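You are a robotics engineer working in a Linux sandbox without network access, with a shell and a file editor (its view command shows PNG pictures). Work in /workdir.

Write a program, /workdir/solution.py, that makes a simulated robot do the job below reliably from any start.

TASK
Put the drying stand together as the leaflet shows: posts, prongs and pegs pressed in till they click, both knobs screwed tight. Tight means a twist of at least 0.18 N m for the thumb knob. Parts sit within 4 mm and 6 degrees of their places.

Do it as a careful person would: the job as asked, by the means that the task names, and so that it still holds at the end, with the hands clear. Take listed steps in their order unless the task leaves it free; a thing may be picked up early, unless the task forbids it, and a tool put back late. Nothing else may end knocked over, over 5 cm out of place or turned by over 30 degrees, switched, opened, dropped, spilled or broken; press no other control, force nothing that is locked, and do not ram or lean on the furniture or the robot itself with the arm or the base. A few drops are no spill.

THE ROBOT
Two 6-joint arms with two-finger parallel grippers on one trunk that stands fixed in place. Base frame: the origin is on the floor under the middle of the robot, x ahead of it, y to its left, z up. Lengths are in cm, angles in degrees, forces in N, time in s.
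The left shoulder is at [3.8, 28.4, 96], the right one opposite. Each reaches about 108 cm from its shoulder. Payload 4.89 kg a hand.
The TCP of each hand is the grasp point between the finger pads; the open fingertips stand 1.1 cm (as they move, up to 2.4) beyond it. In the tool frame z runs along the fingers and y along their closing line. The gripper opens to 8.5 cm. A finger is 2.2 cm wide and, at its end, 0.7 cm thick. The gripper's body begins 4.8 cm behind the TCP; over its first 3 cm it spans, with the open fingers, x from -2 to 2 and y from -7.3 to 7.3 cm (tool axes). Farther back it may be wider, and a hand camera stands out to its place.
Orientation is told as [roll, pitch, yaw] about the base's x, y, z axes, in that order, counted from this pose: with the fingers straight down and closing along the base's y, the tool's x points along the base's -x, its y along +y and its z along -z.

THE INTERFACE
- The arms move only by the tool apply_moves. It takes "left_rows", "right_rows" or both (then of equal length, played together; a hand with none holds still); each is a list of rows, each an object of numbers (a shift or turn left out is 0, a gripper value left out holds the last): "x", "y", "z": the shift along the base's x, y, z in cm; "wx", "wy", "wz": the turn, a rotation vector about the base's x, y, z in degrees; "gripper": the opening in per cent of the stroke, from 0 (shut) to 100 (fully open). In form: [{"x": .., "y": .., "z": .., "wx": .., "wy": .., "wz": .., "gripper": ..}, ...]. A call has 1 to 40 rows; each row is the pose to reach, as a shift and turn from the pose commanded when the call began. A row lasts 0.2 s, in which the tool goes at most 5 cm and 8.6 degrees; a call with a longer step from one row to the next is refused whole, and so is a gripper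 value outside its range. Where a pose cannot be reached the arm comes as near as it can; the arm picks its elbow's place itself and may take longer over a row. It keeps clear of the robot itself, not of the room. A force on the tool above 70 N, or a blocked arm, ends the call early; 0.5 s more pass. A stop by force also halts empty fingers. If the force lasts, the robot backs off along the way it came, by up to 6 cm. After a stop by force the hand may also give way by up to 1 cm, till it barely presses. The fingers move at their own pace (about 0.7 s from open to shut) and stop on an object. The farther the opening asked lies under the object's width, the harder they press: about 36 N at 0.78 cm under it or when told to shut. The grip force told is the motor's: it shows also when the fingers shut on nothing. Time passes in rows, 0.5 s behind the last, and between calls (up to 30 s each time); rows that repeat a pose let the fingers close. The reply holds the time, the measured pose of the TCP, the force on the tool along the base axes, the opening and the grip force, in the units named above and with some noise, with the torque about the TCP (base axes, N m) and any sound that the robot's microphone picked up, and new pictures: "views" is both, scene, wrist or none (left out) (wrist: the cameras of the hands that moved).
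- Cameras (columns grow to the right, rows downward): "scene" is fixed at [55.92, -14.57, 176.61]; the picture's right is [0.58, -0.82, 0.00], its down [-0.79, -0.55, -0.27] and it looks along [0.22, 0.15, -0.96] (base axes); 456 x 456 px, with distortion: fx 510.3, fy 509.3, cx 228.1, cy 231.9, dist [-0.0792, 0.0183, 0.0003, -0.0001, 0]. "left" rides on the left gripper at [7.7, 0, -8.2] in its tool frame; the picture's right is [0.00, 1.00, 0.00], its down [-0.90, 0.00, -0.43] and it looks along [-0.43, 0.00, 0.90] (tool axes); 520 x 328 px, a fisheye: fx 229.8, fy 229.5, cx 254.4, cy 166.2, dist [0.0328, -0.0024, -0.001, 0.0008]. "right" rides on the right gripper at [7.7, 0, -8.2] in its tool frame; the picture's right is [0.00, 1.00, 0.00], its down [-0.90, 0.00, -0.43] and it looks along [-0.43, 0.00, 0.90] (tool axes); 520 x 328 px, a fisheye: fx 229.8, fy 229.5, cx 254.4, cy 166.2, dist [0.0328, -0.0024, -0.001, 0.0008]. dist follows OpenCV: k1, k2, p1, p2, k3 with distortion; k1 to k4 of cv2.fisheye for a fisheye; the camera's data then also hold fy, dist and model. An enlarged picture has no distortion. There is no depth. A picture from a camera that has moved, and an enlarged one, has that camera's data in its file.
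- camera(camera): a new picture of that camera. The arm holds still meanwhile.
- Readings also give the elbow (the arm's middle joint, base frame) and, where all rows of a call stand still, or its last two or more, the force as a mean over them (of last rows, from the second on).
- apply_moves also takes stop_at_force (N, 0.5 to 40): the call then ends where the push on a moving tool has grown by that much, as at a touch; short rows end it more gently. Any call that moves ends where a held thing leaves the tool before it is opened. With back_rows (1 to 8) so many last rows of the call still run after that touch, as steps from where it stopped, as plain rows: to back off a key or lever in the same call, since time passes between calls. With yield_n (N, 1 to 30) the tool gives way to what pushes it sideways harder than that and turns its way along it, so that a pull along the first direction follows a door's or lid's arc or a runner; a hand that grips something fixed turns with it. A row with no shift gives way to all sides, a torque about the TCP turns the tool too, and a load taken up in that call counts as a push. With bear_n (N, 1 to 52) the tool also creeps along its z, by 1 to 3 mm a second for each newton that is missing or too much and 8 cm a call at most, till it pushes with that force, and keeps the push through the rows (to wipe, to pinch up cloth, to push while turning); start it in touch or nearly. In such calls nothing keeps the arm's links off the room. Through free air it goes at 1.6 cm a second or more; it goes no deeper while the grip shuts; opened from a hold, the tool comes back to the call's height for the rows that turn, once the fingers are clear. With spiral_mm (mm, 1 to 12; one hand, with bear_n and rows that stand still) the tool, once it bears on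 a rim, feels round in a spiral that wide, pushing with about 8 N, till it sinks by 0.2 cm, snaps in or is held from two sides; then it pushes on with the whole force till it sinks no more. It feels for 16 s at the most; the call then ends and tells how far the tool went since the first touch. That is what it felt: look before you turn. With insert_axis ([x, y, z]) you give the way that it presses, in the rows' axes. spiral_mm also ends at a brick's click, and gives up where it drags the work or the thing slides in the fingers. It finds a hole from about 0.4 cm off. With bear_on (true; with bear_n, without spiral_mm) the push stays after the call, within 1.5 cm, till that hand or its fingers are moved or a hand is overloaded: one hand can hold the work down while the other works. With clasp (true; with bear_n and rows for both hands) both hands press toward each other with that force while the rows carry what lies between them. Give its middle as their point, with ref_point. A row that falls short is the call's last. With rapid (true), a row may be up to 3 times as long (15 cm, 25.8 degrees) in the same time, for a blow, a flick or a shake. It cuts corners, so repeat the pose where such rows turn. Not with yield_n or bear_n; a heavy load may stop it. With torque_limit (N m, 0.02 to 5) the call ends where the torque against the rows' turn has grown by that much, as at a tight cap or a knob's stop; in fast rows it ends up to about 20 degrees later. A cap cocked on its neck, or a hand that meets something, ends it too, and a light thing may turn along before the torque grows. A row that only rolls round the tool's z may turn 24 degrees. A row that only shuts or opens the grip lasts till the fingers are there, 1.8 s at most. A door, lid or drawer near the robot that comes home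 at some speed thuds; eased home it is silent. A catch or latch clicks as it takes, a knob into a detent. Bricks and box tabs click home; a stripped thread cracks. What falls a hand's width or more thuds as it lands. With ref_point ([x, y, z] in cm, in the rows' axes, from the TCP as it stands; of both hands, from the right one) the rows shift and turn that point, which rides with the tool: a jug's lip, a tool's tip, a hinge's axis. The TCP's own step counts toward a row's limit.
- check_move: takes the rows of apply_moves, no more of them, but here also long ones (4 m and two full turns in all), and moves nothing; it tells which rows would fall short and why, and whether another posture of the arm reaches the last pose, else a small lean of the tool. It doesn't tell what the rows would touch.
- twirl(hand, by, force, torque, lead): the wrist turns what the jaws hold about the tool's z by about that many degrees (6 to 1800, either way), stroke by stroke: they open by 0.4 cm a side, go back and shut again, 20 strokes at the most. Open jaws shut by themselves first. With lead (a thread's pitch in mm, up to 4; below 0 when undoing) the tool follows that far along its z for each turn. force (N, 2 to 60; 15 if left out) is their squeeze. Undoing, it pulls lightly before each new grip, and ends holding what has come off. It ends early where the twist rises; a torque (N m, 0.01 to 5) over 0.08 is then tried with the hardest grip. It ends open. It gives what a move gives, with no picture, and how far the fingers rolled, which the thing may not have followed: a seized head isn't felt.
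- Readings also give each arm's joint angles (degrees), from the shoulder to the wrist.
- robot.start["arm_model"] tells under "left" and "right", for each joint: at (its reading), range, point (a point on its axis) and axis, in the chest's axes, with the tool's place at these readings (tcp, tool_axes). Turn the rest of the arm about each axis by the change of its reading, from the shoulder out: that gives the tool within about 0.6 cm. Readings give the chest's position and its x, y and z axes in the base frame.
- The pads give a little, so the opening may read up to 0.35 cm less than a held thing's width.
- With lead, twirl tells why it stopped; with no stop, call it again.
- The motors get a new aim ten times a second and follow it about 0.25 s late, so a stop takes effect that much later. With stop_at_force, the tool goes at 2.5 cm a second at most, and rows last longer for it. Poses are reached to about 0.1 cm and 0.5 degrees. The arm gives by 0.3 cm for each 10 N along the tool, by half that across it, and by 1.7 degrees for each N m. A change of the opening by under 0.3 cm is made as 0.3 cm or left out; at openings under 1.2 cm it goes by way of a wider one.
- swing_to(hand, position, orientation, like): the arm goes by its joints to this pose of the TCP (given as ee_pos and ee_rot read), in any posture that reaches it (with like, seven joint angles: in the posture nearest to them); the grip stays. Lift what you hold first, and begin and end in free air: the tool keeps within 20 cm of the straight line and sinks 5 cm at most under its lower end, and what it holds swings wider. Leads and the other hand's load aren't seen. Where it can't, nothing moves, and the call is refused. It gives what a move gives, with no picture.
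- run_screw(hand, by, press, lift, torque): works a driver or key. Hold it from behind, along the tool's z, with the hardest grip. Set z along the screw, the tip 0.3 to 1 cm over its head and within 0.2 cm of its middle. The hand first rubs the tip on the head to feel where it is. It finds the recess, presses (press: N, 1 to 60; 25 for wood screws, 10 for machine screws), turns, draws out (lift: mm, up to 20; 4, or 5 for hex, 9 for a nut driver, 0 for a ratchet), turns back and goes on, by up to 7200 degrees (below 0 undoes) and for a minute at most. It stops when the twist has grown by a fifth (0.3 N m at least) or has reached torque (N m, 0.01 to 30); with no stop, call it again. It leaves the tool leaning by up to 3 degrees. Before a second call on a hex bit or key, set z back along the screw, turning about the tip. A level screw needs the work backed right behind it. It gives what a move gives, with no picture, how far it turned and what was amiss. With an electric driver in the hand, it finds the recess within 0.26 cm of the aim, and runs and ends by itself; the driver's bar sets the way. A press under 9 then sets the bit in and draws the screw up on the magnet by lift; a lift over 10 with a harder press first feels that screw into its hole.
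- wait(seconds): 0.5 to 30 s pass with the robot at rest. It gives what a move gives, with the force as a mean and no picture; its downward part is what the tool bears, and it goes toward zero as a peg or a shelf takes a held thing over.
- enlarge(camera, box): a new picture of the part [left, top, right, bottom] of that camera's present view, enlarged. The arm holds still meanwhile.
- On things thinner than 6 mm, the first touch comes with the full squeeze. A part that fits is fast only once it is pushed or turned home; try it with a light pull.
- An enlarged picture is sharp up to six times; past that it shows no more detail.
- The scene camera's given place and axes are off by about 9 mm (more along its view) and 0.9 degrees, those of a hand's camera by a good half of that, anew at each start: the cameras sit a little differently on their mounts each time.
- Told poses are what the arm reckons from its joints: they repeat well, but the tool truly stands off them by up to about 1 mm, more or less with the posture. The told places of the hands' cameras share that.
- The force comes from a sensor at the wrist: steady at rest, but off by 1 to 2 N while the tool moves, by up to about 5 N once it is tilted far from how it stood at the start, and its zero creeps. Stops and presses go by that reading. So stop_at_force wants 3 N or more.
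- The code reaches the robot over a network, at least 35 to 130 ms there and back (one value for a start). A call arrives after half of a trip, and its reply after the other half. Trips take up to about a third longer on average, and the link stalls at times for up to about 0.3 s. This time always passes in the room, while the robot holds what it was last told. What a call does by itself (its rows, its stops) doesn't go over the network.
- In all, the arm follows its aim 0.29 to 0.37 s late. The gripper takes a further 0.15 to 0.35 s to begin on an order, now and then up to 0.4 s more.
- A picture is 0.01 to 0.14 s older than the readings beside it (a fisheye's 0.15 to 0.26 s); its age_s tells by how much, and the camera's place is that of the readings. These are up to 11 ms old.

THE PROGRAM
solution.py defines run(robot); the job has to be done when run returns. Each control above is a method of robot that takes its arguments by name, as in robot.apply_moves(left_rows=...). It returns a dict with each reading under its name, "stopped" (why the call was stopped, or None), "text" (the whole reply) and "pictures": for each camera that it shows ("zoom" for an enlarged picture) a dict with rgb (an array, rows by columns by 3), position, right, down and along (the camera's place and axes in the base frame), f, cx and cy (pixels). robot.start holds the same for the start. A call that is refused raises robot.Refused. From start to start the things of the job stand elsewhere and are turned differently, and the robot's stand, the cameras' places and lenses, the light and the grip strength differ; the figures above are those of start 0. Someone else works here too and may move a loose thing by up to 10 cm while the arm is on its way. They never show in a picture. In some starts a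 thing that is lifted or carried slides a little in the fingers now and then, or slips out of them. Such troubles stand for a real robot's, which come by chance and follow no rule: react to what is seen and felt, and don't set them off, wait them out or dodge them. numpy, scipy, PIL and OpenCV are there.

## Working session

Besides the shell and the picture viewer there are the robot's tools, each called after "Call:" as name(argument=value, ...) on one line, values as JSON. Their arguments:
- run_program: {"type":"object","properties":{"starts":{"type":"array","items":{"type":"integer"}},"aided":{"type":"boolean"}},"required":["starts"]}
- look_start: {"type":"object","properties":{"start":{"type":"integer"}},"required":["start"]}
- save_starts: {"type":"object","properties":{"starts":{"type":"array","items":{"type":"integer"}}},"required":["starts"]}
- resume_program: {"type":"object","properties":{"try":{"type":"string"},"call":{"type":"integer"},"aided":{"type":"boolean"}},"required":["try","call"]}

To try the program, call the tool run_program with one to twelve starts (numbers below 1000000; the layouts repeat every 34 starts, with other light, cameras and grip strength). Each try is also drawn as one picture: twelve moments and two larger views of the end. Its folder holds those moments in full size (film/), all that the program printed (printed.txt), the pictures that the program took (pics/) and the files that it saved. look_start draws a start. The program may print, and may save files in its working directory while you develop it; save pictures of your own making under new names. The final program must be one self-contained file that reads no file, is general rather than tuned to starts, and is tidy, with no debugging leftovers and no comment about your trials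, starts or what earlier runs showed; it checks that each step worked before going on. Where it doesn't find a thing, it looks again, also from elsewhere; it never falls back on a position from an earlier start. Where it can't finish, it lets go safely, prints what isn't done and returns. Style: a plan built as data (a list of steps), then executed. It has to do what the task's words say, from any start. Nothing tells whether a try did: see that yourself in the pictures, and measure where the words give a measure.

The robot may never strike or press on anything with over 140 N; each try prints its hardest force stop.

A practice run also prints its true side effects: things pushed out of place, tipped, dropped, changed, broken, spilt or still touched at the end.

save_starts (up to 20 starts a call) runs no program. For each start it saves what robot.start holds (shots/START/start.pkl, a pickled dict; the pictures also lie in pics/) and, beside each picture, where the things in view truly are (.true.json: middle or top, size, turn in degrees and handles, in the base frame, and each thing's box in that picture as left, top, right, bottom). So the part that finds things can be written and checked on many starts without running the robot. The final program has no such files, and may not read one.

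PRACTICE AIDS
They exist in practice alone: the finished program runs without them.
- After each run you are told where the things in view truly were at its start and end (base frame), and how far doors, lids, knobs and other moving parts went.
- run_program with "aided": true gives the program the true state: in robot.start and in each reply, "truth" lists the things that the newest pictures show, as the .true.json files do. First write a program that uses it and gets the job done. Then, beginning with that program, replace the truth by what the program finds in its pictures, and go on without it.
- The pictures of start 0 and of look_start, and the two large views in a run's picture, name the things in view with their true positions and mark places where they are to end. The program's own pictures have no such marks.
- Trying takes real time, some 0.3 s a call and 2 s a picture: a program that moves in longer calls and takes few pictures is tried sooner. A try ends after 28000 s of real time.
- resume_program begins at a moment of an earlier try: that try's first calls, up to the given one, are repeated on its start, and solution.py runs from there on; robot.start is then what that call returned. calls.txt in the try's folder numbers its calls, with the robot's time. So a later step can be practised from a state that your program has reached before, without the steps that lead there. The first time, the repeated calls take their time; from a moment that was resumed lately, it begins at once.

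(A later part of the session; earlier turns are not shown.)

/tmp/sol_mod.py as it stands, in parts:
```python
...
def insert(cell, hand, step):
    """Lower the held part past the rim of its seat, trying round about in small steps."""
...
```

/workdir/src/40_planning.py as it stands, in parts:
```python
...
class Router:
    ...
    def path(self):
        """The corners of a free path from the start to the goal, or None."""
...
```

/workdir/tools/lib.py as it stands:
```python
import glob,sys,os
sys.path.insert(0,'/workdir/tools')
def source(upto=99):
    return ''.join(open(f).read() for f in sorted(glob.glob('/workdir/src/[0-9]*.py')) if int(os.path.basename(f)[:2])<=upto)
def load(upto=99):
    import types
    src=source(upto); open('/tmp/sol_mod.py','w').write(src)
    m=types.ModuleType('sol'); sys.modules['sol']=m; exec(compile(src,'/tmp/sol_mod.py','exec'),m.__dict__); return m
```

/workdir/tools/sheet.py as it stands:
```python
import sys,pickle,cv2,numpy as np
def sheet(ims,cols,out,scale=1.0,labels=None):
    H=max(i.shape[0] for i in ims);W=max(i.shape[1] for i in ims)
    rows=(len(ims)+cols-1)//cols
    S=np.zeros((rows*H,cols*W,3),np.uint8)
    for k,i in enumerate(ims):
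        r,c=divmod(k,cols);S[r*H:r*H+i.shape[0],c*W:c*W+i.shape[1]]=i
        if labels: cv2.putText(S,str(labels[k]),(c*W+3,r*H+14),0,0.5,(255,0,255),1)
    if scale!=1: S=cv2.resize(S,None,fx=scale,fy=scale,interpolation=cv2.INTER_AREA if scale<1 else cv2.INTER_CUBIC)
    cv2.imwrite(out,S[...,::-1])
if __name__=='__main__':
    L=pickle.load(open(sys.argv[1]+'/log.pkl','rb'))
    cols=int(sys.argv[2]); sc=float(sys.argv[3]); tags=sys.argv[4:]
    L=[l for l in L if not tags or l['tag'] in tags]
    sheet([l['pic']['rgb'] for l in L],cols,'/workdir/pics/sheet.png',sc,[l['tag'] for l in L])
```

```bash
cd /workdir; cat src/80_handling.py src/85_fitting.py
```

```text
# ---------------------------------------------------------------------------- taking and leaving

def holds(cell, hand):
    """Whether the fingers are still shut on their part."""
    return abs(cell.body.gap(hand) - cell.held[hand].shape.width) < 0.45


def let_go(cell, hand):
    """Open the fingers and draw them off the part."""
    part = cell.carried(hand)
    cell.body.relax(hand)
    cell.body.grip(hand, opening(part.shape))
    cell.held.pop(hand).grip = None
    cell.body.shift(hand, cell.way_out, step=0.5, stop_at_force=15)
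    return part


def reach_for(cell, transfer, visit):
    """Bring the open fingers round a part, after a last look at it and its neighbours."""
    body, hand, part = cell.body, transfer.hand, transfer.part
    part.pose[:3, :3] = (visit.tool @ inverse(transfer.grip))[:3, :3]
    if body.gap(hand) > opening(part.shape) + 0.2:
        body.grip(hand, opening(part.shape))
    cell.travel(hand, shifted(part.pose @ transfer.grip, visit.away))
    cell.way_out = visit.away
    body.grip(hand, opening(part.shape))
    view = body.look(hand)
    gone = [thing for thing in cell.things
            if thing.is_loose and length(thing.middle - part.middle) < 18
            and thing is not part and is_gone(thing, view, cell.things)]
    turn = 1.5 if part.shape.name == "rail" else 0.1
    if refine({part: sliding(part, 0.3, turn)}, [view], cell.things, FINE)[part] < 0.4:
        gone.append(part)
    if gone:
        cell.forget(*gone)
        raise Trouble(f"the {gone[0].shape.name} is not where it was")
    tool = part.pose @ transfer.grip
    if (body.line(hand, shifted(tool, 0.7 * visit.away), stop_at_force=7)
            or body.line(hand, tool, step=0.45, stop_at_force=7)
            or is_gone(part, body.look(hand), cell.things)):
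        body.line(hand, shifted(tool, visit.away))
        cell.forget(part)
        raise Trouble(f"the hand has not got round the {part.shape.name}")


def close_on(cell, transfer):
    """Shut the fingers on the part that they stand round."""
    hand, part = transfer.hand, transfer.part
    cell.body.grip(hand, part.shape.width - 0.6 if part.shape is HOLDER else 0)
    part.grip, cell.held[hand] = transfer.grip, part
    if not holds(cell, hand):
        cell.forget(let_go(cell, hand))
        raise Trouble(f"the fingers have missed the {part.shape.name}")


def take(cell, transfer):
    """Pick a part up."""
    reach_for(cell, transfer, transfer.pick)
    close_on(cell, transfer)
    cell.taken_from = Goal(transfer.part.pose, LIFT)
    stopped = cell.body.shift(transfer.hand, LIFT * UP, step=0.4, stop_at_force=15)
    if stopped:
        raise Trouble(stopped)
    refit_load(cell, transfer.hand, [cell.body.look(transfer.hand)])


def refit_load(cell, hand, views):
    """Measure how a part lies in the fingers, where it may have slid down or swung."""
    if not holds(cell, hand):
        raise Trouble("the part has slipped out of the fingers")
    part, tool = cell.carried(hand), cell.body.tool(hand)
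    others = [thing for thing in cell.things if thing is not part]
    reaches = (0.3, 0.15, 0.1) if len(views) == 1 else (0.3, 0.15, 0.08, 0.05)

    def fitted(frames, shifts, loose, doubt):
        way = Thing(part.shape, search(part.shape, frames, shifts, views, 0.15, [])[0][1], part.grip)
        refine({way: loose}, views, others, reaches)
        return agreement(way, views, others) - doubt, way.pose

    drops = grid((0, 0), (-0.3, 0.8 if part.shape is KNOB else 2.0), 0.1)[:, 1:2] * -UP
    ways = [fitted([part.pose], np.zeros((1, 3)), (0.1, 0.08, 0.04, 0.2, 0.6, 0.3), 0),
            fitted([part.pose], drops, (0.1, 0.08, 0.3, 0.2, 0.6, 0.3), 0.06)]
    if part.shape is not KNOB:
        hinge = place(part.pose, part.hinge)
        frames = [turned(part.pose, turn * tool[:3, 1], hinge) for turn in np.arange(-30, 31, 2)]
        ways.append(fitted(frames, drops[::2], (0.15, 0.08, 0.3, 0.2, 4, 0.3), 0.1))
    part.pose = max(ways, key=lambda way: way[0])[1]
    part.grip = inverse(part.pose) @ tool


def hover(cell, hand, goal):
    """Bring the held part over its goal and measure it there.

    Gives the visit, the pose that the part is to have at the goal, and a wide and a close view.
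    """
    body, part = cell.body, cell.held[hand]
    for _ in range(3):
        planned = part.grip
        visit = goal.visit(hand, part.shape, planned, cell.solids())
        if not visit:
            raise Trouble(f"the {part.shape.name} cannot be brought to its place with this grip")
        cell.travel(hand, shifted(visit.tool, goal.rise * UP))
        cell.way_out = visit.away
        wide = body.look(hand)
        focus = place(cell.carried(hand).pose, (-12 * (part.shape.name == "rail"), 0, 0))
        corners = np.array(list(itertools.product((-1, 1), (-1, 1), (-1.4, 0.8))))
        views = [wide, body.zoom(hand, wide, focus + corners * (*[0.7 + part.shape.width / 2] * 2, 2))]
        refit_load(cell, hand, views)
        if length(turn_between(planned, part.grip)) < 3 and length((planned - part.grip)[:3, 3]) < 0.6:
            return visit, visit.tool @ inverse(planned), views
    raise Trouble(f"the {part.shape.name} keeps sliding in the fingers")


def square_up(cell, hand, frame):
    """Turn the held part about its foot till it stands as the frame does."""
    for _ in range(3):
        part = cell.carried(hand)
        turn = turn_between(part.pose, frame)
        if not part.shape.symmetry:
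            turn -= (turn @ frame[:3, 2]) * frame[:3, 2]
        if length(turn) < (0.15 if part.shape is RAIL else 0.5):
            return
        cell.body.nudge(hand, turn, part.pose[:3, 3])


def lower(cell, hand, point, lowest, force):
    """Lower the held part till it meets this force; gives how high over a point its foot has ended."""
    above = cell.carried(hand).pose[2, 3] - point[2]
    cell.body.shift(hand, (lowest - above) * UP, step=0.13, stop_at_force=force)
    if not holds(cell, hand):
        raise Trouble("the part has slipped out of the fingers")
    return cell.carried(hand).pose[2, 3] - point[2]


def come_down(cell, hand, point, height, lowest):
    """Bring the held part's foot to a height over a point, then lower it till it touches."""
    for more in (0.9, 0.4):
        cell.body.shift(hand, point + (height + more) * UP - cell.carried(hand).pose[:3, 3],
                        step=0.5, stop_at_force=2 * TOUCH)
    return lower(cell, hand, point, lowest, TOUCH)


def set_down(cell, hand, goal):
    """Put the held part down at a goal and leave it there."""
    _, frame, _ = hover(cell, hand, goal)
    square_up(cell, hand, frame)
    come_down(cell, hand, frame[:3, 3], 1.8, -0.8)
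    return let_go(cell, hand)


def lay_out(cell, relay):
    """Move a part to a free spot of the table, and measure it as it lies there."""
    take(cell, relay)
    part = set_down(cell, relay.hand, relay.goal)
    cell.things.remove(part)
    shape = RAIL if part.shape is RAIL_ON_EDGE else part.shape
    rest = resting(shape, TABLE, heading(part.pose), shape.lying * (lean(part.pose) > 55))
    cell.things += confirm_part(cell, Thing(shape, shifted(rest, part.middle * (1, 1, 0)))) or []


def fetch(cell, step):
    """Get a step's part into a hand that can take it to its place, if need be by way of the table.

    A part that has fallen over goes first, as it may be in the way.
    """
    for hand, part in list(cell.held.items()):
        if part.shape is step.shape and step.goal(cell.base).visit(hand, part.shape, part.grip, cell.solids()):
            return hand
        cell.forget(set_down(cell, hand, cell.taken_from))
    for _ in range(4):
        take_stock(cell, step)
        goal, parts = step.goal(cell.base), [part for part in cell.all(step.shape) if part.is_loose]
        for some in ([part for part in parts if lean(part.pose) > 20], parts):
            direct = [plan_transfer(part, goal, cell.solids(part)) for part in some
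                      if part.shape is step.shape and not (part.shape is KNOB and lean(part.pose) > 6)]
            if any(direct):
                transfer = min(filter(None, direct), key=lambda way: way.cost)
                take(cell, transfer)
                return transfer.hand
            relay = next(filter(None, (plan_relay(part, goal, cell.solids(part)) for part in some)), None)
            if relay:
                lay_out(cell, relay)
                break
        else:
            cell.forget(*parts)
            break
    raise Trouble(f"no way to take the {step.shape.name} to its place")



# ---------------------------------------------------------------------------- fitting the parts

TRIAL_OFFSETS = np.array([(0, 0, 0), (1, 0, 0), (-1, 0, 0), (0, 1, 0), (0, -1, 0), (2, 0, 0), (-2, 0, 0)])
HARDEST_PRESS = 32
LANDING = 0.785
ADVANCE = 0.125 / 360
LAST_STRETCH = 170
TIGHT, HOLD_DOWN = 0.25, 14


def line_up(cell, hand, step):
    """Hover over a step's seat and measure the base from there; gives the visit and the part's goal."""
    base = cell.base
    visit, frame, (wide, close) = hover(cell, hand, step.goal(base))
    seat = inverse(base.pose) @ frame
    if not track_base(cell, [wide]):
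        cell.forget(base)
        raise Trouble("the base is not where it was")
    if step.shape in (*RODS, HOLDER):
        refine({base: sliding(base, 0.1, 0.005)}, [close], cell.things, (0.15, 0.08, 0.05))
    cell.follow_base()
    square_up(cell, hand, base.pose @ seat)
    cell.body.tare(hand)
    return visit, base.pose @ seat


def correct_by_touch(cell, hand, excess):
    """Move the held part's model along the camera's line of sight, down by what a touch has shown."""
    part, tool = cell.carried(hand), cell.body.tool(hand)
    sight = part.pose[:3, 3] - place(tool, CAMERA)
    part.grip = inverse(shifted(part.pose, -excess * sight / sight[2])) @ tool


def lift_out(cell, hand, step, why):
    """Take the held part out of its seat again, and give up this attempt."""
    cell.held[hand].seat = None
    cell.body.shift(hand, (step.rim + 1.5) * UP, step=0.3, stop_at_force=2 * TOUCH)
    raise Trouble(f"the {step.shape.name} {why}")


def insert(cell, hand, step):
    """Lower the held part past the rim of its seat, trying round about in small steps."""
    _, frame = line_up(cell, hand, step)
    part, play = cell.held[hand], 0.045 if step.shape is POST else 0.12
    seen_grip, inside = part.grip, min(step.rim - 0.45, 1.1)
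    for trial, offset in enumerate([TRIAL_OFFSETS[0], *TRIAL_OFFSETS]):
        point = place(frame, play * offset)
        height = come_down(cell, hand, point, step.rim, -0.3)
        if step.shape is not RAIL and inside < height < step.rim - 0.15:
            height = lower(cell, hand, point, inside - 0.5, 2 * TOUCH)
        if height < inside:
            part.seat = step.seat
            return
        if trial == 0 and step.shape is not RAIL and abs(height - step.rim) < 0.3:
            correct_by_touch(cell, hand, height - step.rim)
    part.grip = seen_grip
    lift_out(cell, hand, step, "does not go in")


def leave(cell, part, step):
    """Let go of the rail or the holder, once it is seen to be down all round."""
    for hand in list(cell.held):
        refit_load(cell, hand, [cell.body.look(hand)])
        if lean(part.pose) > 2.5 or abs(part.pose[2, 3] - TABLE - step.height) > 0.45:
            lift_out(cell, hand, step, "has caught on one side")
        let_go(cell, hand)


def reach_seated(cell, part, step):
    """Bring the open fingers of either hand round a part that is in its seat."""
    transfer = plan_transfer(part, step.goal(cell.base), cell.solids(part))
    if not transfer:
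        raise Trouble(f"no way to get hold of the {part.shape.name}")
    reach_for(cell, transfer, transfer.leave)
    cell.body.tare(transfer.hand)
    return transfer


def is_fast(body, hand):
    """Whether the held part resists a light pull."""
    body.relax(hand)
    body.bear_more(hand, -6)
    pull = -body.bearing(hand)
    body.bear_more(hand, 6)
    return pull > 2.5


def press(body, hand):
    """Press ever harder, till a catch clicks or the hand sinks; tells whether it has clicked."""
    start = body.tool(hand)[2, 3]
    for _ in range(16):
        if "snap" in body.heard or body.bearing(hand) > HARDEST_PRESS or body.tool(hand)[2, 3] < start - 1.4:
            break
        body.bear_more(hand, 7 if body.bearing(hand) < 6 else 3.5)
    return "snap" in body.heard


def push_on(cell, part):
    """Push on the top of a part in its seat with the shut fingers, till it clicks or is firmly home."""
    body, expected = cell.body, part.middle
    way = plan_push(place(part.pose, (part.shape.height + 2.2) * UP), cell.solids())
    if not way:
        raise Trouble(f"no way to push on the {part.shape.name}")
    hand, above = way
    body.grip(hand, 0)
    cell.travel(hand, above)
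    track_base(cell, [body.look(hand)])
    body.shift(hand, part.middle - expected - 0.8 * UP, step=0.4, stop_at_force=TOUCH)
    body.tare(hand)
    body.heard.discard("snap")
    has_touched = body.shift(hand, -2.2 * UP, step=0.13, stop_at_force=TOUCH)
    is_home = has_touched and (press(body, hand) or body.bearing(hand) > HARDEST_PRESS)
    body.relax(hand)
    body.line(hand, above, step=0.5, stop_at_force=15)
    if not is_home:
        raise Trouble(f"the fingers have slid off the {part.shape.name}")


def press_home(cell, part, step):
    """Press a post, prong or peg into its hole till it clicks: in the fingers, or else on its top."""
    for hand in list(cell.held):
        press(cell.body, hand)
        let_go(cell, hand)
    cell.follow_base()
    if "snap" not in cell.body.heard:
        push_on(cell, part)


def press_again(cell):
    """Push on every post, prong and peg once more; on a post by way of its knob, if it has one."""
    fitted = [part for part in cell.things if part.seat is not None and part.shape in (*RODS, KNOB)]
    for part in fitted:
        if not any(length((other.seat - part.seat)[:2, 3]) < 1 and other.seat[2, 3] > part.seat[2, 3]
                   for other in fitted):
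            push_on(cell, part)


def stroke(body, hand, axis, angle, rate, **options):
    """Turn a hand about a knob's axis: clockwise down the thread, or back; gives how far it got."""
    start = body.aim[hand]
    tools = [shifted(turned(start, -turn * UP, axis), -max(turn, 0) * ADVANCE * UP)
             for turn in angle * eased([0, abs(angle) / rate])]
    if body.play(hand, tools + tools[-1:], pressing=True, **options):
        return (180 - turn_between(start, body.aim[hand])[2] - angle / 2) % 360 - 180 + angle / 2
    return angle


def start_thread(cell, hand, step):
    """Set the held knob on its stud and turn it till the thread has caught, trying round about."""
    body, knob = cell.body, cell.held[hand]
    visit, frame = line_up(cell, hand, step)
    correct_by_touch(cell, hand, come_down(cell, hand, frame[:3, 3], LANDING, 0.1) - LANDING)
    for offset in TRIAL_OFFSETS:
        axis = place(frame, 0.3 * offset)
        come_down(cell, hand, axis, LANDING, 0.3)
        body.bear(hand, TOUCH)
        gone = stroke(body, hand, axis, 40, 6)
        if is_fast(body, hand):
            gone += stroke(body, hand, axis, min(visit.sweep, 90) - gone, 8)
            knob.seat = shifted(step.seat, (LANDING - gone * ADVANCE) * UP)
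            body.grip(hand, opening(KNOB))
            stroke(body, hand, axis, -gone, 8)
            let_go(cell, hand)
            return
        body.shift(hand, 0.7 * UP, step=0.2, stop_at_force=TOUCH)
        stroke(body, hand, axis, -gone, 8)
    lift_out(cell, hand, step, "does not catch its thread")


def twist(body, hand, axis):
    """The torque on a hand about an upright axis."""
    return (body.torque(hand) + np.cross(body.tool(hand)[:3, 3] - axis, body.force(hand)) / 100)[2]


def tighten(body, hand, axis, sweep, idle):
    """Turn a knob in small steps, holding its post down.

    Gives how far it went, and whether two steps in a row have shown it to be tight.
    """
    body.bear(hand, HOLD_DOWN)
    gone, twists = 0.0, [0.0, 0.0]
    while sweep - gone > 1:
        gone += stroke(body, hand, axis, min(sweep - gone, 8 if twists[-1] < TIGHT / 2 else 3), 4)
        twists.append(twist(body, hand, axis) - idle)
        if min(twists[-2:]) > TIGHT:
            body.pause(hand)
            body.pause(hand)
            return gone, True
    return gone, False


def screw_down(cell, knob, step):
    """Turn a knob on its stud, stroke by stroke, till it is tight."""
    body, transfer = cell.body, reach_seated(cell, knob, step)
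    hand, sweep, axis = transfer.hand, transfer.leave.sweep, knob.pose[:3, 3]
    start = shifted(body.aim[hand], -knob.seat[2, 3] * UP)
    left, is_tight, idle = (knob.seat[2, 3] - step.height) / ADVANCE, False, []
    while not is_tight and left > -720:
        idle.append(twist(body, hand, axis))
        close_on(cell, transfer)
        gone = 0.0
        if left > LAST_STRETCH + 20:
            if len(idle) == 1:
                body.bear(hand, TOUCH)
            gone = stroke(body, hand, axis, min(sweep, left - LAST_STRETCH), 8, torque_limit=TIGHT)
        if gone < sweep - 20:
            more, is_tight = tighten(body, hand, axis, sweep - gone, np.median(idle))
            gone += more
        left -= gone
        knob.seat = shifted(step.seat, max(left, 0) * ADVANCE * UP)
        body.relax(hand)
        body.grip(hand, opening(KNOB))
        stroke(body, hand, axis, -gone, 8)
        body.line(hand, shifted(start, knob.seat[2, 3] * UP))
    let_go(cell, hand)
    if not is_tight:
        cell.forget(knob)
        raise Trouble("the knob does not get tight")
```

```bash
cd /workdir; cat src/90_plan.py src/dev_rec.py src/dev_drop.py; cat tools/st.py; cat tools/lg.sh; cat tools/t32.py
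```

```text
# ---------------------------------------------------------------------------- the job

TRIES = 6


@dataclass
class Step:
    """One part to fit: its place and its foot's height on the base, and how high it meets a rim.

    bring gets the held part into that place; fasten finishes the work on it and lets go.
    """
    name: str
    shape: Shape
    spot: tuple
    height: float
    rim: float
    bring: Callable
    fasten: Callable

    @property
    def seat(self):
        return pose((*self.spot, self.height))

    def goal(self, base):
        above = 1.6 if self.shape in (RAIL, HOLDER) else 2.3
        return Goal(base.pose @ self.seat, self.rim + above, is_screwed=self.shape is KNOB)


def make_plan():
    """The leaflet's steps, in its order."""
    post_foot, pin_foot = BASE_TOP - SOCKET_DEPTH, BASE_TOP - PIN_LENGTH
    rail_foot = post_foot + POST_HEIGHT
    stages = [(POST, SOCKETS, post_foot, SOCKET_DEPTH, insert, press_home),
              (RAIL, [np.mean(SOCKETS, axis=0)], rail_foot, RAIL_HEIGHT + LANDING, insert, leave),
              (KNOB, SOCKETS, rail_foot + RAIL_HEIGHT, LANDING, start_thread, screw_down),
              (PRONG, PRONG_HOLES, pin_foot, PIN_LENGTH, insert, press_home),
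              (PEG, PEG_HOLES, pin_foot, PIN_LENGTH, insert, press_home),
              (HOLDER, [RING], BASE_TOP, RING_HEIGHT, insert, leave)]
    return [Step(f"{shape.name} {number}" if len(spots) > 1 else shape.name, shape, spot, *rest)
            for shape, spots, *rest in stages for number, spot in enumerate(spots, 1)]


def recover(cell):
    """Write off a part that has left the fingers, and let go of one that is in its seat."""
    for hand, part in list(cell.held.items()):
        cell.body.relax(hand)
        if not holds(cell, hand):
            cell.forget(cell.held.pop(hand))
        elif part.seat is not None:
            let_go(cell, hand)


def attempt(cell, step):
    """Fit one part, and see that it sits."""
    recover(cell)
    take_stock(cell, step)
    cell.body.heard.discard("snap")
    if not cell.in_seat(step):
        step.bring(cell, fetch(cell, step), step)
    part = cell.in_seat(step)
    cell.follow_base()
    step.fasten(cell, part, step)
    part.seat = step.seat
    cell.follow_base()
    nearest = min(HANDS, key=cell.is_parked)
    if not (seen_in_seat(cell, step, [cell.body.look(nearest)], 0.4)
            or seen_in_seat(cell, step, cell.views_of(part.middle, 22, AROUND), 0.4)):
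        cell.forget(part)
        raise Trouble(f"the {part.shape.name} does not sit in its place")
    if "pop" in cell.body.heard:
        press_again(cell)
        cell.body.heard.discard("pop")


def clear_away(cell):
    """Put back what a hand still holds, and take both hands out of the way."""
    recover(cell)
    for hand in list(cell.held):
        set_down(cell, hand, cell.taken_from)
    cell.park()


def persist(action, *arguments):
    """Try an action till it works; gives the last trouble if it never does."""
    for _ in range(TRIES):
        try:
            return action(*arguments)
        except Trouble as trouble:
            last = trouble
    return last


def run(robot):
    cell, plan = Cell(robot), make_plan()
    for hand in HANDS:
        cell.body.grip(hand, opening(POST))
    for index, step in enumerate(plan):
        trouble = persist(attempt, cell, step)
        if trouble:
            print(f"Not done: {', '.join(left.name for left in plan[index:])} ({trouble}).")
            break
    else:
        print("The drying stand is put together.")
    trouble = persist(clear_away, cell)
    if trouble:
        print(f"The hands could not be cleared away: {trouble}.")


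# ---- development recorder
import pickle as _pk, time as _tm, traceback as _tb, sys as _sys
class _Rec:
    def __init__(s, robot):
        s._r = robot; s.start = robot.start; s.Refused = robot.Refused; s.n = -1; s.t = 0; s.truth = []
        s._put('start', {}, robot.start)
    def _put(s, name, k, r):
        r = dict(r); r['pictures'] = {c: {**p, 'rgb': cv2.imencode('.jpg', p['rgb'], [1, 98, cv2.IMWRITE_JPEG_SAMPLING_FACTOR, cv2.IMWRITE_JPEG_SAMPLING_FACTOR_444])[1]} for c, p in (r.get('pictures') or {}).items()}
        with open('rec.pkl', 'wb' if name == 'start' else 'ab') as f: _pk.dump((name, k, r), f)
        s.n += 1; s.t = r.get('time', s.t); s.truth = r.get('truth') if r['pictures'] else s.truth
        if r.get('heard') or (r.get('stopped') and 'as was asked' not in r['stopped']): L('!!', r.get('heard'), r.get('stopped'))
    def __getattr__(s, name):
        def call(**k):
            r = getattr(s._r, name)(**k); s._put(name, k, r); return r
        return call
def _f(x):
    if isinstance(x, Thing): return '%s(%.2f,%.2f,%.2f y%.1f t%.1f)' % (x.shape.name, *x.pose[:3, 3], heading(x.pose), lean(x.pose))
    if isinstance(x, (np.ndarray, list, tuple)): return '[' + ' '.join(map(_f, x)) + ']'
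    if isinstance(x, (float, np.floating)): return '%.2f' % x
    return str(x)
def L(*a):
    with open('log.txt', 'a') as f: f.write('%d t%.0f ' % (REC.n, REC.t) + ' '.join(map(_f, a)) + '\n')
def _true(t):
    c = [o for o in REC.truth or [] if o['name'].endswith(t.shape.name)]
    if not c: return ''
    o = min(c, key=lambda o: length(t.middle[:2] - o['centre'][:2])); return 'T%s z%.1f y%d t%d' % (o['centre'], o['foot_top_z'][0], o['yaw'], o['tilt'])
def _wrap(name, after=None, before=None):
    f = globals()[name]
    def g(*a, **k):
        x = before and before(*a, **k); r = f(*a, **k)
        if after: after(r, x, *a, **k)
        return r
    globals()[name] = g
def _snap(cell, tag):
    st = dict(things=[(next(k for k, v in globals().items() if v is t.shape), t.pose, t.grip, t.seat) for t in cell.things], held={h: cell.things.index(p) for h, p in cell.held.items() if p in cell.things},
              cams={k: (c.mount, c.grey) for k, c in cell.body.cameras.items()}, aim=dict(cell.body.aim), n=REC.n, tag=tag, t=REC.t, tools={h: cell.body.tool(h) for h in HANDS})
    with open('state.pkl', 'ab') as f: _pk.dump(st, f)
_SH = []
_wrap('refine', lambda r, x, *a, **k: _SH.extend(r.values()))
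_wrap('attempt', None, lambda cell, step: (L('==', step.name), _snap(cell, step.name)))
_wrap('review', lambda r, x, cell: L(' review', [t.shape.name for t in cell.things]))
_wrap('find', lambda r, x, cell, shape: L('found', r, _true(r), 'q', _SH[-5:]))
_wrap('measure', lambda r, x, part, *a: L(' measure', part, '->', r))
_wrap('plan_transfer', lambda r, t, part, *a: L(' plan', part.shape.name, r and (r.hand, r.cost, 'tilt', lean(r.grip @ TOOL_DOWN), r.grip[:3, 3]), '%.1fs' % (_tm.process_time() - t)), lambda *a: _tm.process_time())
_wrap('is_gone', lambda r, n, t, *a: len(_SH) > n and _SH[-1] < .4 and L('  gone?', t.shape.name, _SH[-1]), lambda *a: len(_SH))
_AG = []
_wrap('agreement', lambda r, x, *a: _AG.append(r))
_wrap('refit_load', lambda r, g, cell, h, v: L('  load', 'a', [_AG.pop(0) for _ in list(_AG)], 'dfoot', (inverse(g[0] @ inverse(cell.held[h].grip)) )[:3, 3], 'rot', turn_between(np.eye(4), inverse(g[0] @ inverse(cell.held[h].grip))) , cell.held[h], _true(cell.held[h]), 'gap', cell.body.gap(h)), lambda cell, h, v: (_snap(cell, 'load'), (cell.held[h].grip, _SH[-1]))[1])
_wrap('line_up', lambda r, x, cell, h, step: L('  lined', 'q', _SH[-2:], cell.base, 'sweep', r[0].sweep, 'turn', turn_between(cell.carried(h).pose, r[1])))
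_wrap('lower', lambda r, x, cell, h, p, lowest, f: L('  down', f, '->', r, 'lat', (cell.carried(h).pose[:3, 3] - p)[:2], 'F', cell.body.force(h) - cell.body.idle[h]))
_wrap('stroke', lambda r, x, b, h, axis, angle, *a, **k: angle > 0 and L('   stroke', angle, r, 'z', b.tool(h)[2, 3], 'F', b.force(h) - b.idle[h], 'tw', twist(b, h, axis), 'gap', b.gap(h)))
_wrap('tighten', lambda r, x, b, h, axis, sweep, idle: L('   tighten', r, 'idle', idle))
_wrap('close_on', lambda r, x, cell, t: t.part.shape is not KNOB and L('  grip', cell.body.readings[t.hand + '_grasp_force'], cell.body.gap(t.hand)))
_wrap('reach_for', lambda r, x, cell, t, v: L('  reach', t.hand, t.part, _true(t.part), 'q', _SH[-2:], 'sweep', v.sweep))
_wrap('confirm_board', lambda r, x, *a: L('  board', _SH[-16:]))
_wrap('is_fast', lambda r, x, *a: L('  fast', r))
_wrap('seen_in_seat', lambda r, x, cell, step, v, g: L('  sits', r, _SH[-1], r and _true(r), cell.base, _true(cell.base)))
_push = Body.bear_more
def _p(s, h, force):
    r = _push(s, h, force)
    L('   more', force, 'z', s.tool(h)[2, 3], 'F', s.force(h) - s.idle[h])
    return r
Body.bear_more = _p
_ti = Trouble.__init__
def _t(s, *a): _ti(s, *a); L('TROUBLE', *a); _TR.append('%d:%s' % (REC.t, a[0][:50]))
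Trouble.__init__ = _t; _TR = []
_run = run; TRIES = 3
def _restore(robot):
    import glob
    for p in sorted(glob.glob('/workdir/runs/*/state.pkl'))[::-1]:
        with open(p, 'rb') as f:
            while True:
                try: st = _pk.load(f)
                except Exception: break
                if abs(st.get('t', -9) - robot.start['time']) < 3 and st['tag'] != 'load' and all(length(np.array(robot.start[h + '_ee_pos']) - st['tools'][h][:3, 3]) < .3 for h in HANDS):
                    cell = Cell(robot); cell.things = [Thing(globals()[n], *r) for n, *r in st['things']]
                    cell.held = {h: cell.things[i] for h, i in st['held'].items()}; cell.body.aim = st['aim']
                    for k, (m, g) in st['cams'].items(): cell.body.cameras[k].mount, cell.body.cameras[k].grey = m, g
                    cell.scene = cell.body.look('scene') if cell.things else None
                    L('resumed', p, st['n'], st['tag']); return cell, st['tag']
def _resume(robot):
    cell, tag = _restore(robot); plan = make_plan()
    plan = plan[[s.name for s in plan].index(tag):]
    if 'experiment' in globals(): return experiment(cell, plan)
    globals()['Cell'] = lambda r: cell; globals()['make_plan'] = lambda: plan
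    _run(robot)
def run(robot):
    global REC
    REC = _Rec(robot); t = _tm.time(), _tm.process_time()
    try: _resume(REC) if robot.start.get('time', 0) > 1 else _run(REC)
    except Exception: L(_tb.format_exc()); print(_tb.format_exc()[-400:])
    print(_TR[:8], 'wall %.0f cpu %.0f' % (_tm.time() - t[0], _tm.process_time() - t[1]))


# ---- development: let parts fall on purpose, and go on after a failed step
_S = {'rng': None, 'doom': None, 'todo': set(), 'step': None}
_send0 = Body.send
def _send(s, hand, rows, **o):
    if _S['doom'] and len(rows) >= 7 and not o and 'gripper' not in rows[0]:
        k = min(_S['doom'], len(rows) - 3); _S['doom'] = None
        rows = [dict(r, **({'gripper': float(100 * (s.gap(hand) + .7) / STROKE)} if i >= k - 2 else {})) for i, r in enumerate(rows[:k + 4])]
        _send0(s, hand, rows); s.grip(hand, 0); L('DROPPED', _S['step'], k)
        return 'dropped'
    return _send0(s, hand, rows, **o)
Body.send = _send
def _doom(r, x, cell, t):
    if _S['step'] in _S['todo']: _S['todo'].discard(_S['step']); _S['doom'] = int(_S['rng'].integers(6, 12))
_wrap('take', _doom)
_wrap('plan_relay', lambda r, t, part, *a: L(' relay', part, r and (r.hand, r.cost, Thing(part.shape, r.goal.frame)), '%.1fs' % (_tm.process_time() - t)), lambda *a: _tm.process_time())
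def _odd():
    return ['%s%s y%d t%d' % (o['name'].split()[-1], o['centre'], o['yaw'], o['tilt']) for o in REC.truth or [] if o['tilt'] > 8 and 'leaflet' not in o['name']]
_wrap('review', lambda r, x, cell: L('  odd', _odd()))
def _run(robot):
    cell, plan = Cell(robot), make_plan(); out = []
    rng = _S['rng'] = np.random.default_rng(int(abs(robot.start['left_ee_pos'][0] * 1000 + robot.start['right_ee_pos'][1] * 10)))
    _S['todo'] = {n for n, p in DROPS.items() if rng.random() < p}
    for hand in HANDS: cell.body.grip(hand, opening(POST))
    for step in plan:
        if step.shape is KNOB and SKIP_SCREW: step.height += .75; step.fasten = lambda *a: None
        if step.shape in (RAIL, KNOB) and any(o[0] == '!' and o[1:3] in ('po', 'ra') for o in out): continue
        _S['step'] = step.name; d = step.name in _S['todo']; t = REC.t
        trouble = persist(attempt, cell, step)
        out.append('!' * bool(trouble) + step.name[:2] + step.name[-1:] + '*' * d + ':%d' % (REC.t - t))
        if trouble:
            L('FAILED', step.name, trouble); persist(clear_away, cell)
            cell.body.look('scene')
            for o in [o for o in REC.truth or [] if o['name'].endswith(step.shape.name) and o['tilt'] > 8]:
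                try: L('  extra', _odd()); cell.views_of(np.array(o['centre']), 22, AROUND)
                except Trouble: pass
            if 'nowhere' in str(trouble): INVENTORY[:] = [(s, c - (s.name in str(trouble))) for s, c in INVENTORY]
    persist(clear_away, cell); print(' '.join(out))
DROPS = {'post 1': .5, 'post 2': .5, 'rail': .4, 'knob 1': .5, 'knob 2': .5, 'prong 1': .4, 'prong 2': .5, 'peg 1': .4, 'peg 2': .5, 'holder': .7}
SKIP_SCREW = True; TRIES = 4
from rec import *
import pickle
def states(d):
    out=[]
    with open(d+'/state.pkl','rb') as f:
        while True:
            try: out.append(pickle.load(f))
            except EOFError: return out
def things_of(S,st): return [S.Thing(getattr(S,n),p,g,s) for n,p,g,s in st['things']]
def setup(S,d,n):
    """body, views and things as at the last snapshot up to call n"""
    d='/workdir/runs/'+d
    st=[s for s in states(d) if s['n']<=n][-1]
    b,V=views(S,d)
    for k,(m,g) in st['cams'].items(): b.cameras[k].mount=m.copy()
    return b,V,things_of(S,st),st
def F(S,x): return '%s(%.2f,%.2f,%.2f y%.1f t%.1f)' % (x.shape.name, *x.pose[:3, 3], S.heading(x.pose), S.lean(x.pose))
#!/bin/bash
# lg.sh RUN from to : log lines between two calls
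awk -v a=$2 -v b=$3 '$1>=a && $1<=b' /workdir/runs/$1/log.txt | grep -v "plan .* None" | cut -c1-${4:-190}
from st import *
S=load(); globals().update({k:v for k,v in vars(S).items() if not k.startswith('__')})
shape=globals()[sys.argv[1]]; ims=[]; bad=0; N=0
for tag,pic,screens,mount,W in pickle.load(open('/workdir/pics/scenes.pkl','rb')):
    v=View(pic,Camera(mount),screens); W=[Thing(globals()[n],p) for n,p in W]
    H=[t for t in W if t.shape is shape]; K=[t for t in W if t.shape not in (shape,KNOB)]
    if not H or not v.shows(place(H[0].pose,circle(0,0,shape.height,shape.width/2)),[]).all(): continue
    if shape in (BASE,BOARD): K=[t for t in W if t.shape is BASE and shape is BOARD]
    C=hunt(*lies(shape)[0],v,K); N+=1
    d=[min(length((c.middle-h.middle)[:2]) for h in H) for c in C]
    q=refine({H[0]:np.maximum(sliding(H[0],1,3),.5)},[v],K,(.6,.3,.15,.12))[H[0]]
    ok=d and d[0]<(1.5 if shape.width else 3)
    print(tag+':%s%.2f'%('' if ok else '**%s**'%np.round(d,1),q),end=' ',flush=True)
    if not ok:
        bad+=1; u=v.pixels(H[0].middle).astype(int); ims.append(cv2.resize(pic['rgb'][max(u[1]-40,0):u[1]+40,max(u[0]-40,0):u[0]+40],(320,320),interpolation=cv2.INTER_CUBIC))
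print('\nbad',bad,'of',N)
if ims: sheet(ims,4,'/workdir/pics/sheet.png',1)
```

```bash
cd /workdir; for s in 86 87 89; do echo == $s; head -12 runs/023_start$s/log.txt | cut -c1-230; done; cat tools/rec.py; ls runs/023_start87 runs/023_start87/pics | head -30
```

```text
== 86
2 t4 == post 1
5 t9  review []
5 t9   odd []
22 t50 found base(79.24,27.54,74.00 y88.9 t0.0) T[79.3, 27.7, 76.1] z74.0 y89 t0 q [0.85 0.26 0.24 0.80 0.77]
26 t66   board [0.77 0.45 0.48 0.61 0.55 0.56 0.54 0.05 0.05 0.14 0.09 0.01 0.00 0.00 0.00 0.00]
30 t75   board [0.80 0.62 0.83 0.91 0.88 0.86 0.84 0.83 0.85 0.62 0.84 0.94 0.96 0.97 0.92 0.96]
30 t75 found board(82.39,-11.66,74.00 y-90.2 t0.0) T[82.5, -11.5, 75.3] z74.0 y-90 t0 q [0.94 0.96 0.97 0.92 0.96]
36 t94  measure rail(76.10,-11.57,75.26 y89.9 t0.0) -> [0.64 rail(76.15,-11.65,75.80 y90.0 t0.0)]
36 t94 found rail(76.15,-11.65,75.80 y90.0 t0.0) T[76.2, -11.5, 76.4] z75.8 y-90 t0 q [0.64 0.20 0.66 0.66 0.66]
42 t106  measure holder(81.09,-1.78,74.64 y0.1 t0.1) -> [0.66 holder(81.20,-1.63,74.80 y-12.5 t0.0)]
42 t106 found holder(81.20,-1.63,74.80 y-12.5 t0.0) T[81.3, -1.5, 79.2] z74.8 y180 t0 q [0.53 0.66 0.71 0.43 0.34]
48 t118  measure knob(69.10,-6.04,74.78 y-0.0 t0.0) -> [0.68 knob(69.12,-6.25,74.00 y3.8 t0.0)]
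== 87
2 t4 == post 1
5 t10  review []
5 t10   odd []
22 t51 found base(77.19,30.26,74.00 y-80.0 t0.0) T[77.2, 30.3, 76.1] z74.0 y-80 t0 q [0.27 0.25 0.33 0.77 0.77]
27 t71   board [0.44 0.43 0.61 0.59 0.65 0.14 0.13 0.56 0.01 0.01 0.02 0.00 0.00 0.00 0.88 0.64]
27 t71 found board(68.72,16.56,74.00 y89.9 t0.0) T[82.5, -6.5, 75.3] z74.0 y-90 t0 q [0.00 0.00 0.00 0.88 0.64]
33 t90  measure rail(76.18,-6.90,75.18 y89.9 t0.1) -> [0.66 rail(76.12,-6.60,75.82 y89.9 t0.7)]
33 t90 found rail(76.12,-6.60,75.82 y89.9 t0.7) T[76.2, -6.5, 76.4] z75.8 y-90 t0 q [0.26 0.54 0.66 0.66 0.66]
39 t103  measure holder(81.26,3.35,74.75 y-0.2 t0.1) -> [0.37 holder(81.50,3.17,74.00 y-0.8 t0.0)]
45 t115  measure holder(64.84,43.27,74.65 y0.8 t0.2) -> [0.12 holder(62.72,44.70,74.00 y4.3 t0.0)]
51 t126  measure holder(64.62,35.60,74.85 y-0.2 t0.1) -> [0.11 holder(62.68,36.88,74.00 y0.2 t0.0)]
57 t137  measure holder(75.15,18.44,77.40 y0.0 t0.1) -> [0.25 holder(75.85,16.77,77.50 y-12.2 t0.0)]
== 89
2 t4 == post 1
5 t9  review []
5 t9   odd []
22 t48 found base(83.43,29.85,74.00 y-90.0 t0.0) T[83.5, 30.0, 76.1] z74.0 y-90 t0 q [0.25 0.23 0.24 0.82 0.80]
26 t64   board [0.80 0.34 0.57 0.52 0.53 0.43 0.50 0.06 0.09 0.26 0.04 0.03 0.00 0.00 0.00 0.00]
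30 t72   board [0.26 0.04 0.03 0.00 0.00 0.00 0.00 0.05 0.05 0.18 0.00 0.03 0.00 0.00 0.00 0.00]
34 t80   board [0.18 0.00 0.03 0.00 0.00 0.00 0.00 0.07 0.08 0.32 0.00 0.02 0.00 0.00 0.00 0.00]
40 t95   board [0.00 0.56 0.53 0.39 0.41 0.49 0.55 0.04 0.06 0.23 0.03 0.02 0.00 0.00 0.00 0.00]
44 t103   board [0.23 0.03 0.02 0.00 0.00 0.00 0.00 0.07 0.06 0.28 0.02 0.03 0.00 0.00 0.00 0.00]
48 t112   board [0.28 0.02 0.03 0.00 0.00 0.00 0.00 0.07 0.10 0.34 0.07 0.05 0.03 0.01 0.00 0.00]
54 t128   board [0.12 0.56 0.91 0.90 0.89 0.90 0.86 0.88 0.92 0.58 0.76 0.88 0.99 0.98 0.95 0.96]
54 t128 found board(82.38,-6.68,74.00 y-90.0 t0.0) T[82.5, -6.5, 75.3] z74.0 y-90 t0 q [0.88 0.99 0.98 0.95 0.96]
from lib import *
import pickle,cv2,numpy as np
from sheet import sheet
def records(d):
    out=[]
    with open(d+'/rec.pkl','rb') as f:
        while True:
            try: n,k,r=pickle.load(f)
            except EOFError: return out
            for p in r['pictures'].values(): p['rgb']=cv2.imdecode(p['rgb'],1)
            out.append((n,k,r))
def views(S,d):
    """all pictures of a run as Views (index, cam, view, reply)"""
    R=records(d); rb=type('R',(),{'start':R[0][2]}); b=S.Body(rb); V=[]
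    for i,(n,k,r) in enumerate(R[1:],1):
        if 'left_ee_pos' in r: b.readings=r
        for c,p in r['pictures'].items():
            cam=k.get('camera',c); v=S.View(p,b.cameras[cam],b.screens()); v.rgb=p['rgb']; v.cam=cam; v.index=i; v.truth=r.get('truth'); v.tools={h:b.tool(h) for h in S.HANDS}; v.gaps={h:b.gap(h) for h in S.HANDS}; V.append(v)
    return b,V
def overlay(S,v,things,only=None,scale=1,col=(255,0,255),crop=None):
    im=cv2.resize(v.rgb,None,fx=scale,fy=scale,interpolation=cv2.INTER_CUBIC); U=[]
    for t in only or things:
        far=S.length(t.middle-v.eye)
        e=S.visible_outline(t,v,things,max(5*far/v.focal[0]/scale,t.shape.girth/200))
        if len(e):
            u=(v.pixels(S.place(t.pose,e.points))+.5)*scale-.5; U.append(u)
            for x,y in u: cv2.circle(im,(int(round(x)),int(round(y))),0,col,-1)
    if crop and U:
        c=np.vstack(U); c=((c.min(0)+c.max(0))/2).astype(int); x=max(0,min(c[0]-crop//2,im.shape[1]-crop)); y=max(0,min(c[1]-crop//2,im.shape[0]-crop)); im=im[y:y+crop,x:x+crop]
    return im
runs/023_start87:
calls.txt
film
film.png
log.txt
pics
printed.txt
rec.pkl
solution.py
state.pkl

runs/023_start87/pics:
000_left.json
000_left.png
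000_right.json
000_right.png
000_scene.json
000_scene.png
006_scene.json
006_scene.png
009_left.json
009_left.png
011_left.json
011_left.png
014_left.json
014_left.png
016_left.json
016_left.png
021_right.json
021_right.png
```

```bash
cd /workdir; for s in 68 73 75 76 78 79 82 84 91; do echo == $s; grep -m2 "  board" runs/023_start$s/log.txt | cut -c1-230; done; ls shots | tr '\n' ' '; ls tools
```

```text
== 68
26 t63   board [0.13 0.57 0.71 0.90 0.88 0.87 0.80 0.75 0.85 0.64 0.80 0.77 0.98 0.98 0.97 0.95]
132 t270   board [0.45 0.16 0.62 0.70 0.00 0.00 0.93 0.93 0.89 0.87 0.81 0.75 0.99 0.98 0.95 0.96]
== 73
26 t64   board [0.11 0.55 0.70 0.83 0.93 0.93 0.89 0.86 0.83 0.69 0.87 0.92 0.96 0.98 0.98 0.97]
96 t222   board [0.64 0.10 0.61 0.63 0.02 0.01 0.93 0.95 0.89 0.87 0.76 0.71 0.99 0.98 0.98 0.94]
== 75
26 t64   board [0.11 0.62 0.70 0.81 0.89 0.91 0.84 0.87 0.89 0.71 0.94 0.88 0.98 0.99 0.98 0.94]
106 t235   board [0.35 0.13 0.59 0.66 0.00 0.01 0.88 0.87 0.88 0.86 0.81 0.71 0.98 0.98 0.97 0.94]
== 76
26 t67   board [0.12 0.70 0.61 0.81 0.91 0.89 0.88 0.84 0.80 0.72 0.90 0.93 0.96 0.98 0.97 0.92]
== 78
26 t65   board [0.11 0.70 0.72 0.88 0.93 0.95 0.88 0.83 0.83 0.48 0.90 0.73 0.71 0.83 0.66 0.73]
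68 t167   board [0.33 0.66 0.13 0.65 0.28 0.00 0.89 0.92 0.92 0.94 0.84 0.50 0.87 0.87 0.70 0.82]
== 79
26 t64   board [0.12 0.63 0.83 0.85 0.90 0.89 0.86 0.81 0.91 0.69 0.79 0.92 0.68 0.95 0.94 0.97]
377 t868   board [0.44 0.53 0.48 0.47 0.29 0.14 0.70 0.00 0.00 0.01 0.00 0.00 0.90 0.85 0.80 0.94]
== 82
26 t64   board [0.09 0.67 0.87 0.87 0.95 0.95 0.93 0.91 0.76 0.74 0.86 0.86 0.96 0.97 0.95 0.94]
95 t214   board [0.31 0.65 0.08 0.76 0.02 0.02 0.93 0.93 0.91 0.90 0.74 0.77 0.97 0.96 0.94 0.95]
== 84
26 t65   board [0.80 0.61 0.79 0.85 0.88 0.86 0.87 0.88 0.80 0.80 0.83 0.98 0.98 0.99 0.98 0.96]
70 t173   board [0.12 0.71 0.67 0.00 0.90 0.90 0.86 0.87 0.87 0.72 0.76 0.92 0.99 0.99 0.96 0.96]
== 91
26 t64   board [0.08 0.47 0.80 0.85 0.81 0.79 0.77 0.70 0.81 0.72 0.87 0.91 0.98 0.98 0.95 0.97]
70 t170   board [0.63 0.11 0.51 0.08 0.88 0.79 0.84 0.76 0.71 0.82 0.61 0.57 0.96 0.98 0.95 0.96]
0 1 10 11 12 13 14 15 16 17 18 19 2 20 21 22 23 3 4 5 6 68 69 7 70 71 72 73 74 75 76 77 78 79 8 80 81 82 83 84 85 86 87 9 ba_base.py
build.sh
calls.py
colstat.py
conv.py
ed.py
fake.py
layouts.py
lg.sh
lib.py
moves.py
pr.sh
reach.py
rec.py
sheet.py
st.py
t1.py
t10.py
t11.py
t12.py
t13.py
t14.py
t15.py
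t16.py
t17.py
t18.py
t19.py
t2.py
t20.py
t21.py
t22.py
t23.py
t24.py
t25.py
t26.py
t27.py
t28.py
t29.py
t3.py
t30.py
t31.py
t32.py
t33.py
t34.py
t35.py
t36.py
t4.py
t5.py
t6.py
t7.py
t8.py
t9.py
vis0.py
```

```bash
cd /workdir; cat tools/sheet.py tools/lib.py; python - <<'E'
import sys; sys.path.insert(0,'tools')
import cv2,numpy as np,glob
ims=[cv2.imread(glob.glob(f'runs/023_start{s}/pics/006_scene.png')[0]) for s in (86,87,89)]
cv2.imwrite('pics/sheet.png',cv2.resize(np.hstack(ims),None,fx=1.3,fy=1.3,interpolation=cv2.INTER_CUBIC))
E
```

```text
import sys,pickle,cv2,numpy as np
def sheet(ims,cols,out,scale=1.0,labels=None):
    H=max(i.shape[0] for i in ims);W=max(i.shape[1] for i in ims)
    rows=(len(ims)+cols-1)//cols
    S=np.zeros((rows*H,cols*W,3),np.uint8)
    for k,i in enumerate(ims):
        r,c=divmod(k,cols);S[r*H:r*H+i.shape[0],c*W:c*W+i.shape[1]]=i
        if labels: cv2.putText(S,str(labels[k]),(c*W+3,r*H+14),0,0.5,(255,0,255),1)
    if scale!=1: S=cv2.resize(S,None,fx=scale,fy=scale,interpolation=cv2.INTER_AREA if scale<1 else cv2.INTER_CUBIC)
    cv2.imwrite(out,S[...,::-1])
if __name__=='__main__':
    L=pickle.load(open(sys.argv[1]+'/log.pkl','rb'))
    cols=int(sys.argv[2]); sc=float(sys.argv[3]); tags=sys.argv[4:]
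    L=[l for l in L if not tags or l['tag'] in tags]
    sheet([l['pic']['rgb'] for l in L],cols,'/workdir/pics/sheet.png',sc,[l['tag'] for l in L])
import glob,sys,os
sys.path.insert(0,'/workdir/tools')
def source(upto=99):
    return ''.join(open(f).read() for f in sorted(glob.glob('/workdir/src/[0-9]*.py')) if int(os.path.basename(f)[:2])<=upto)
def load(upto=99):
    import types
    src=source(upto); open('/tmp/sol_mod.py','w').write(src)
    m=types.ModuleType('sol'); sys.modules['sol']=m; exec(compile(src,'/tmp/sol_mod.py','exec'),m.__dict__); return m
```

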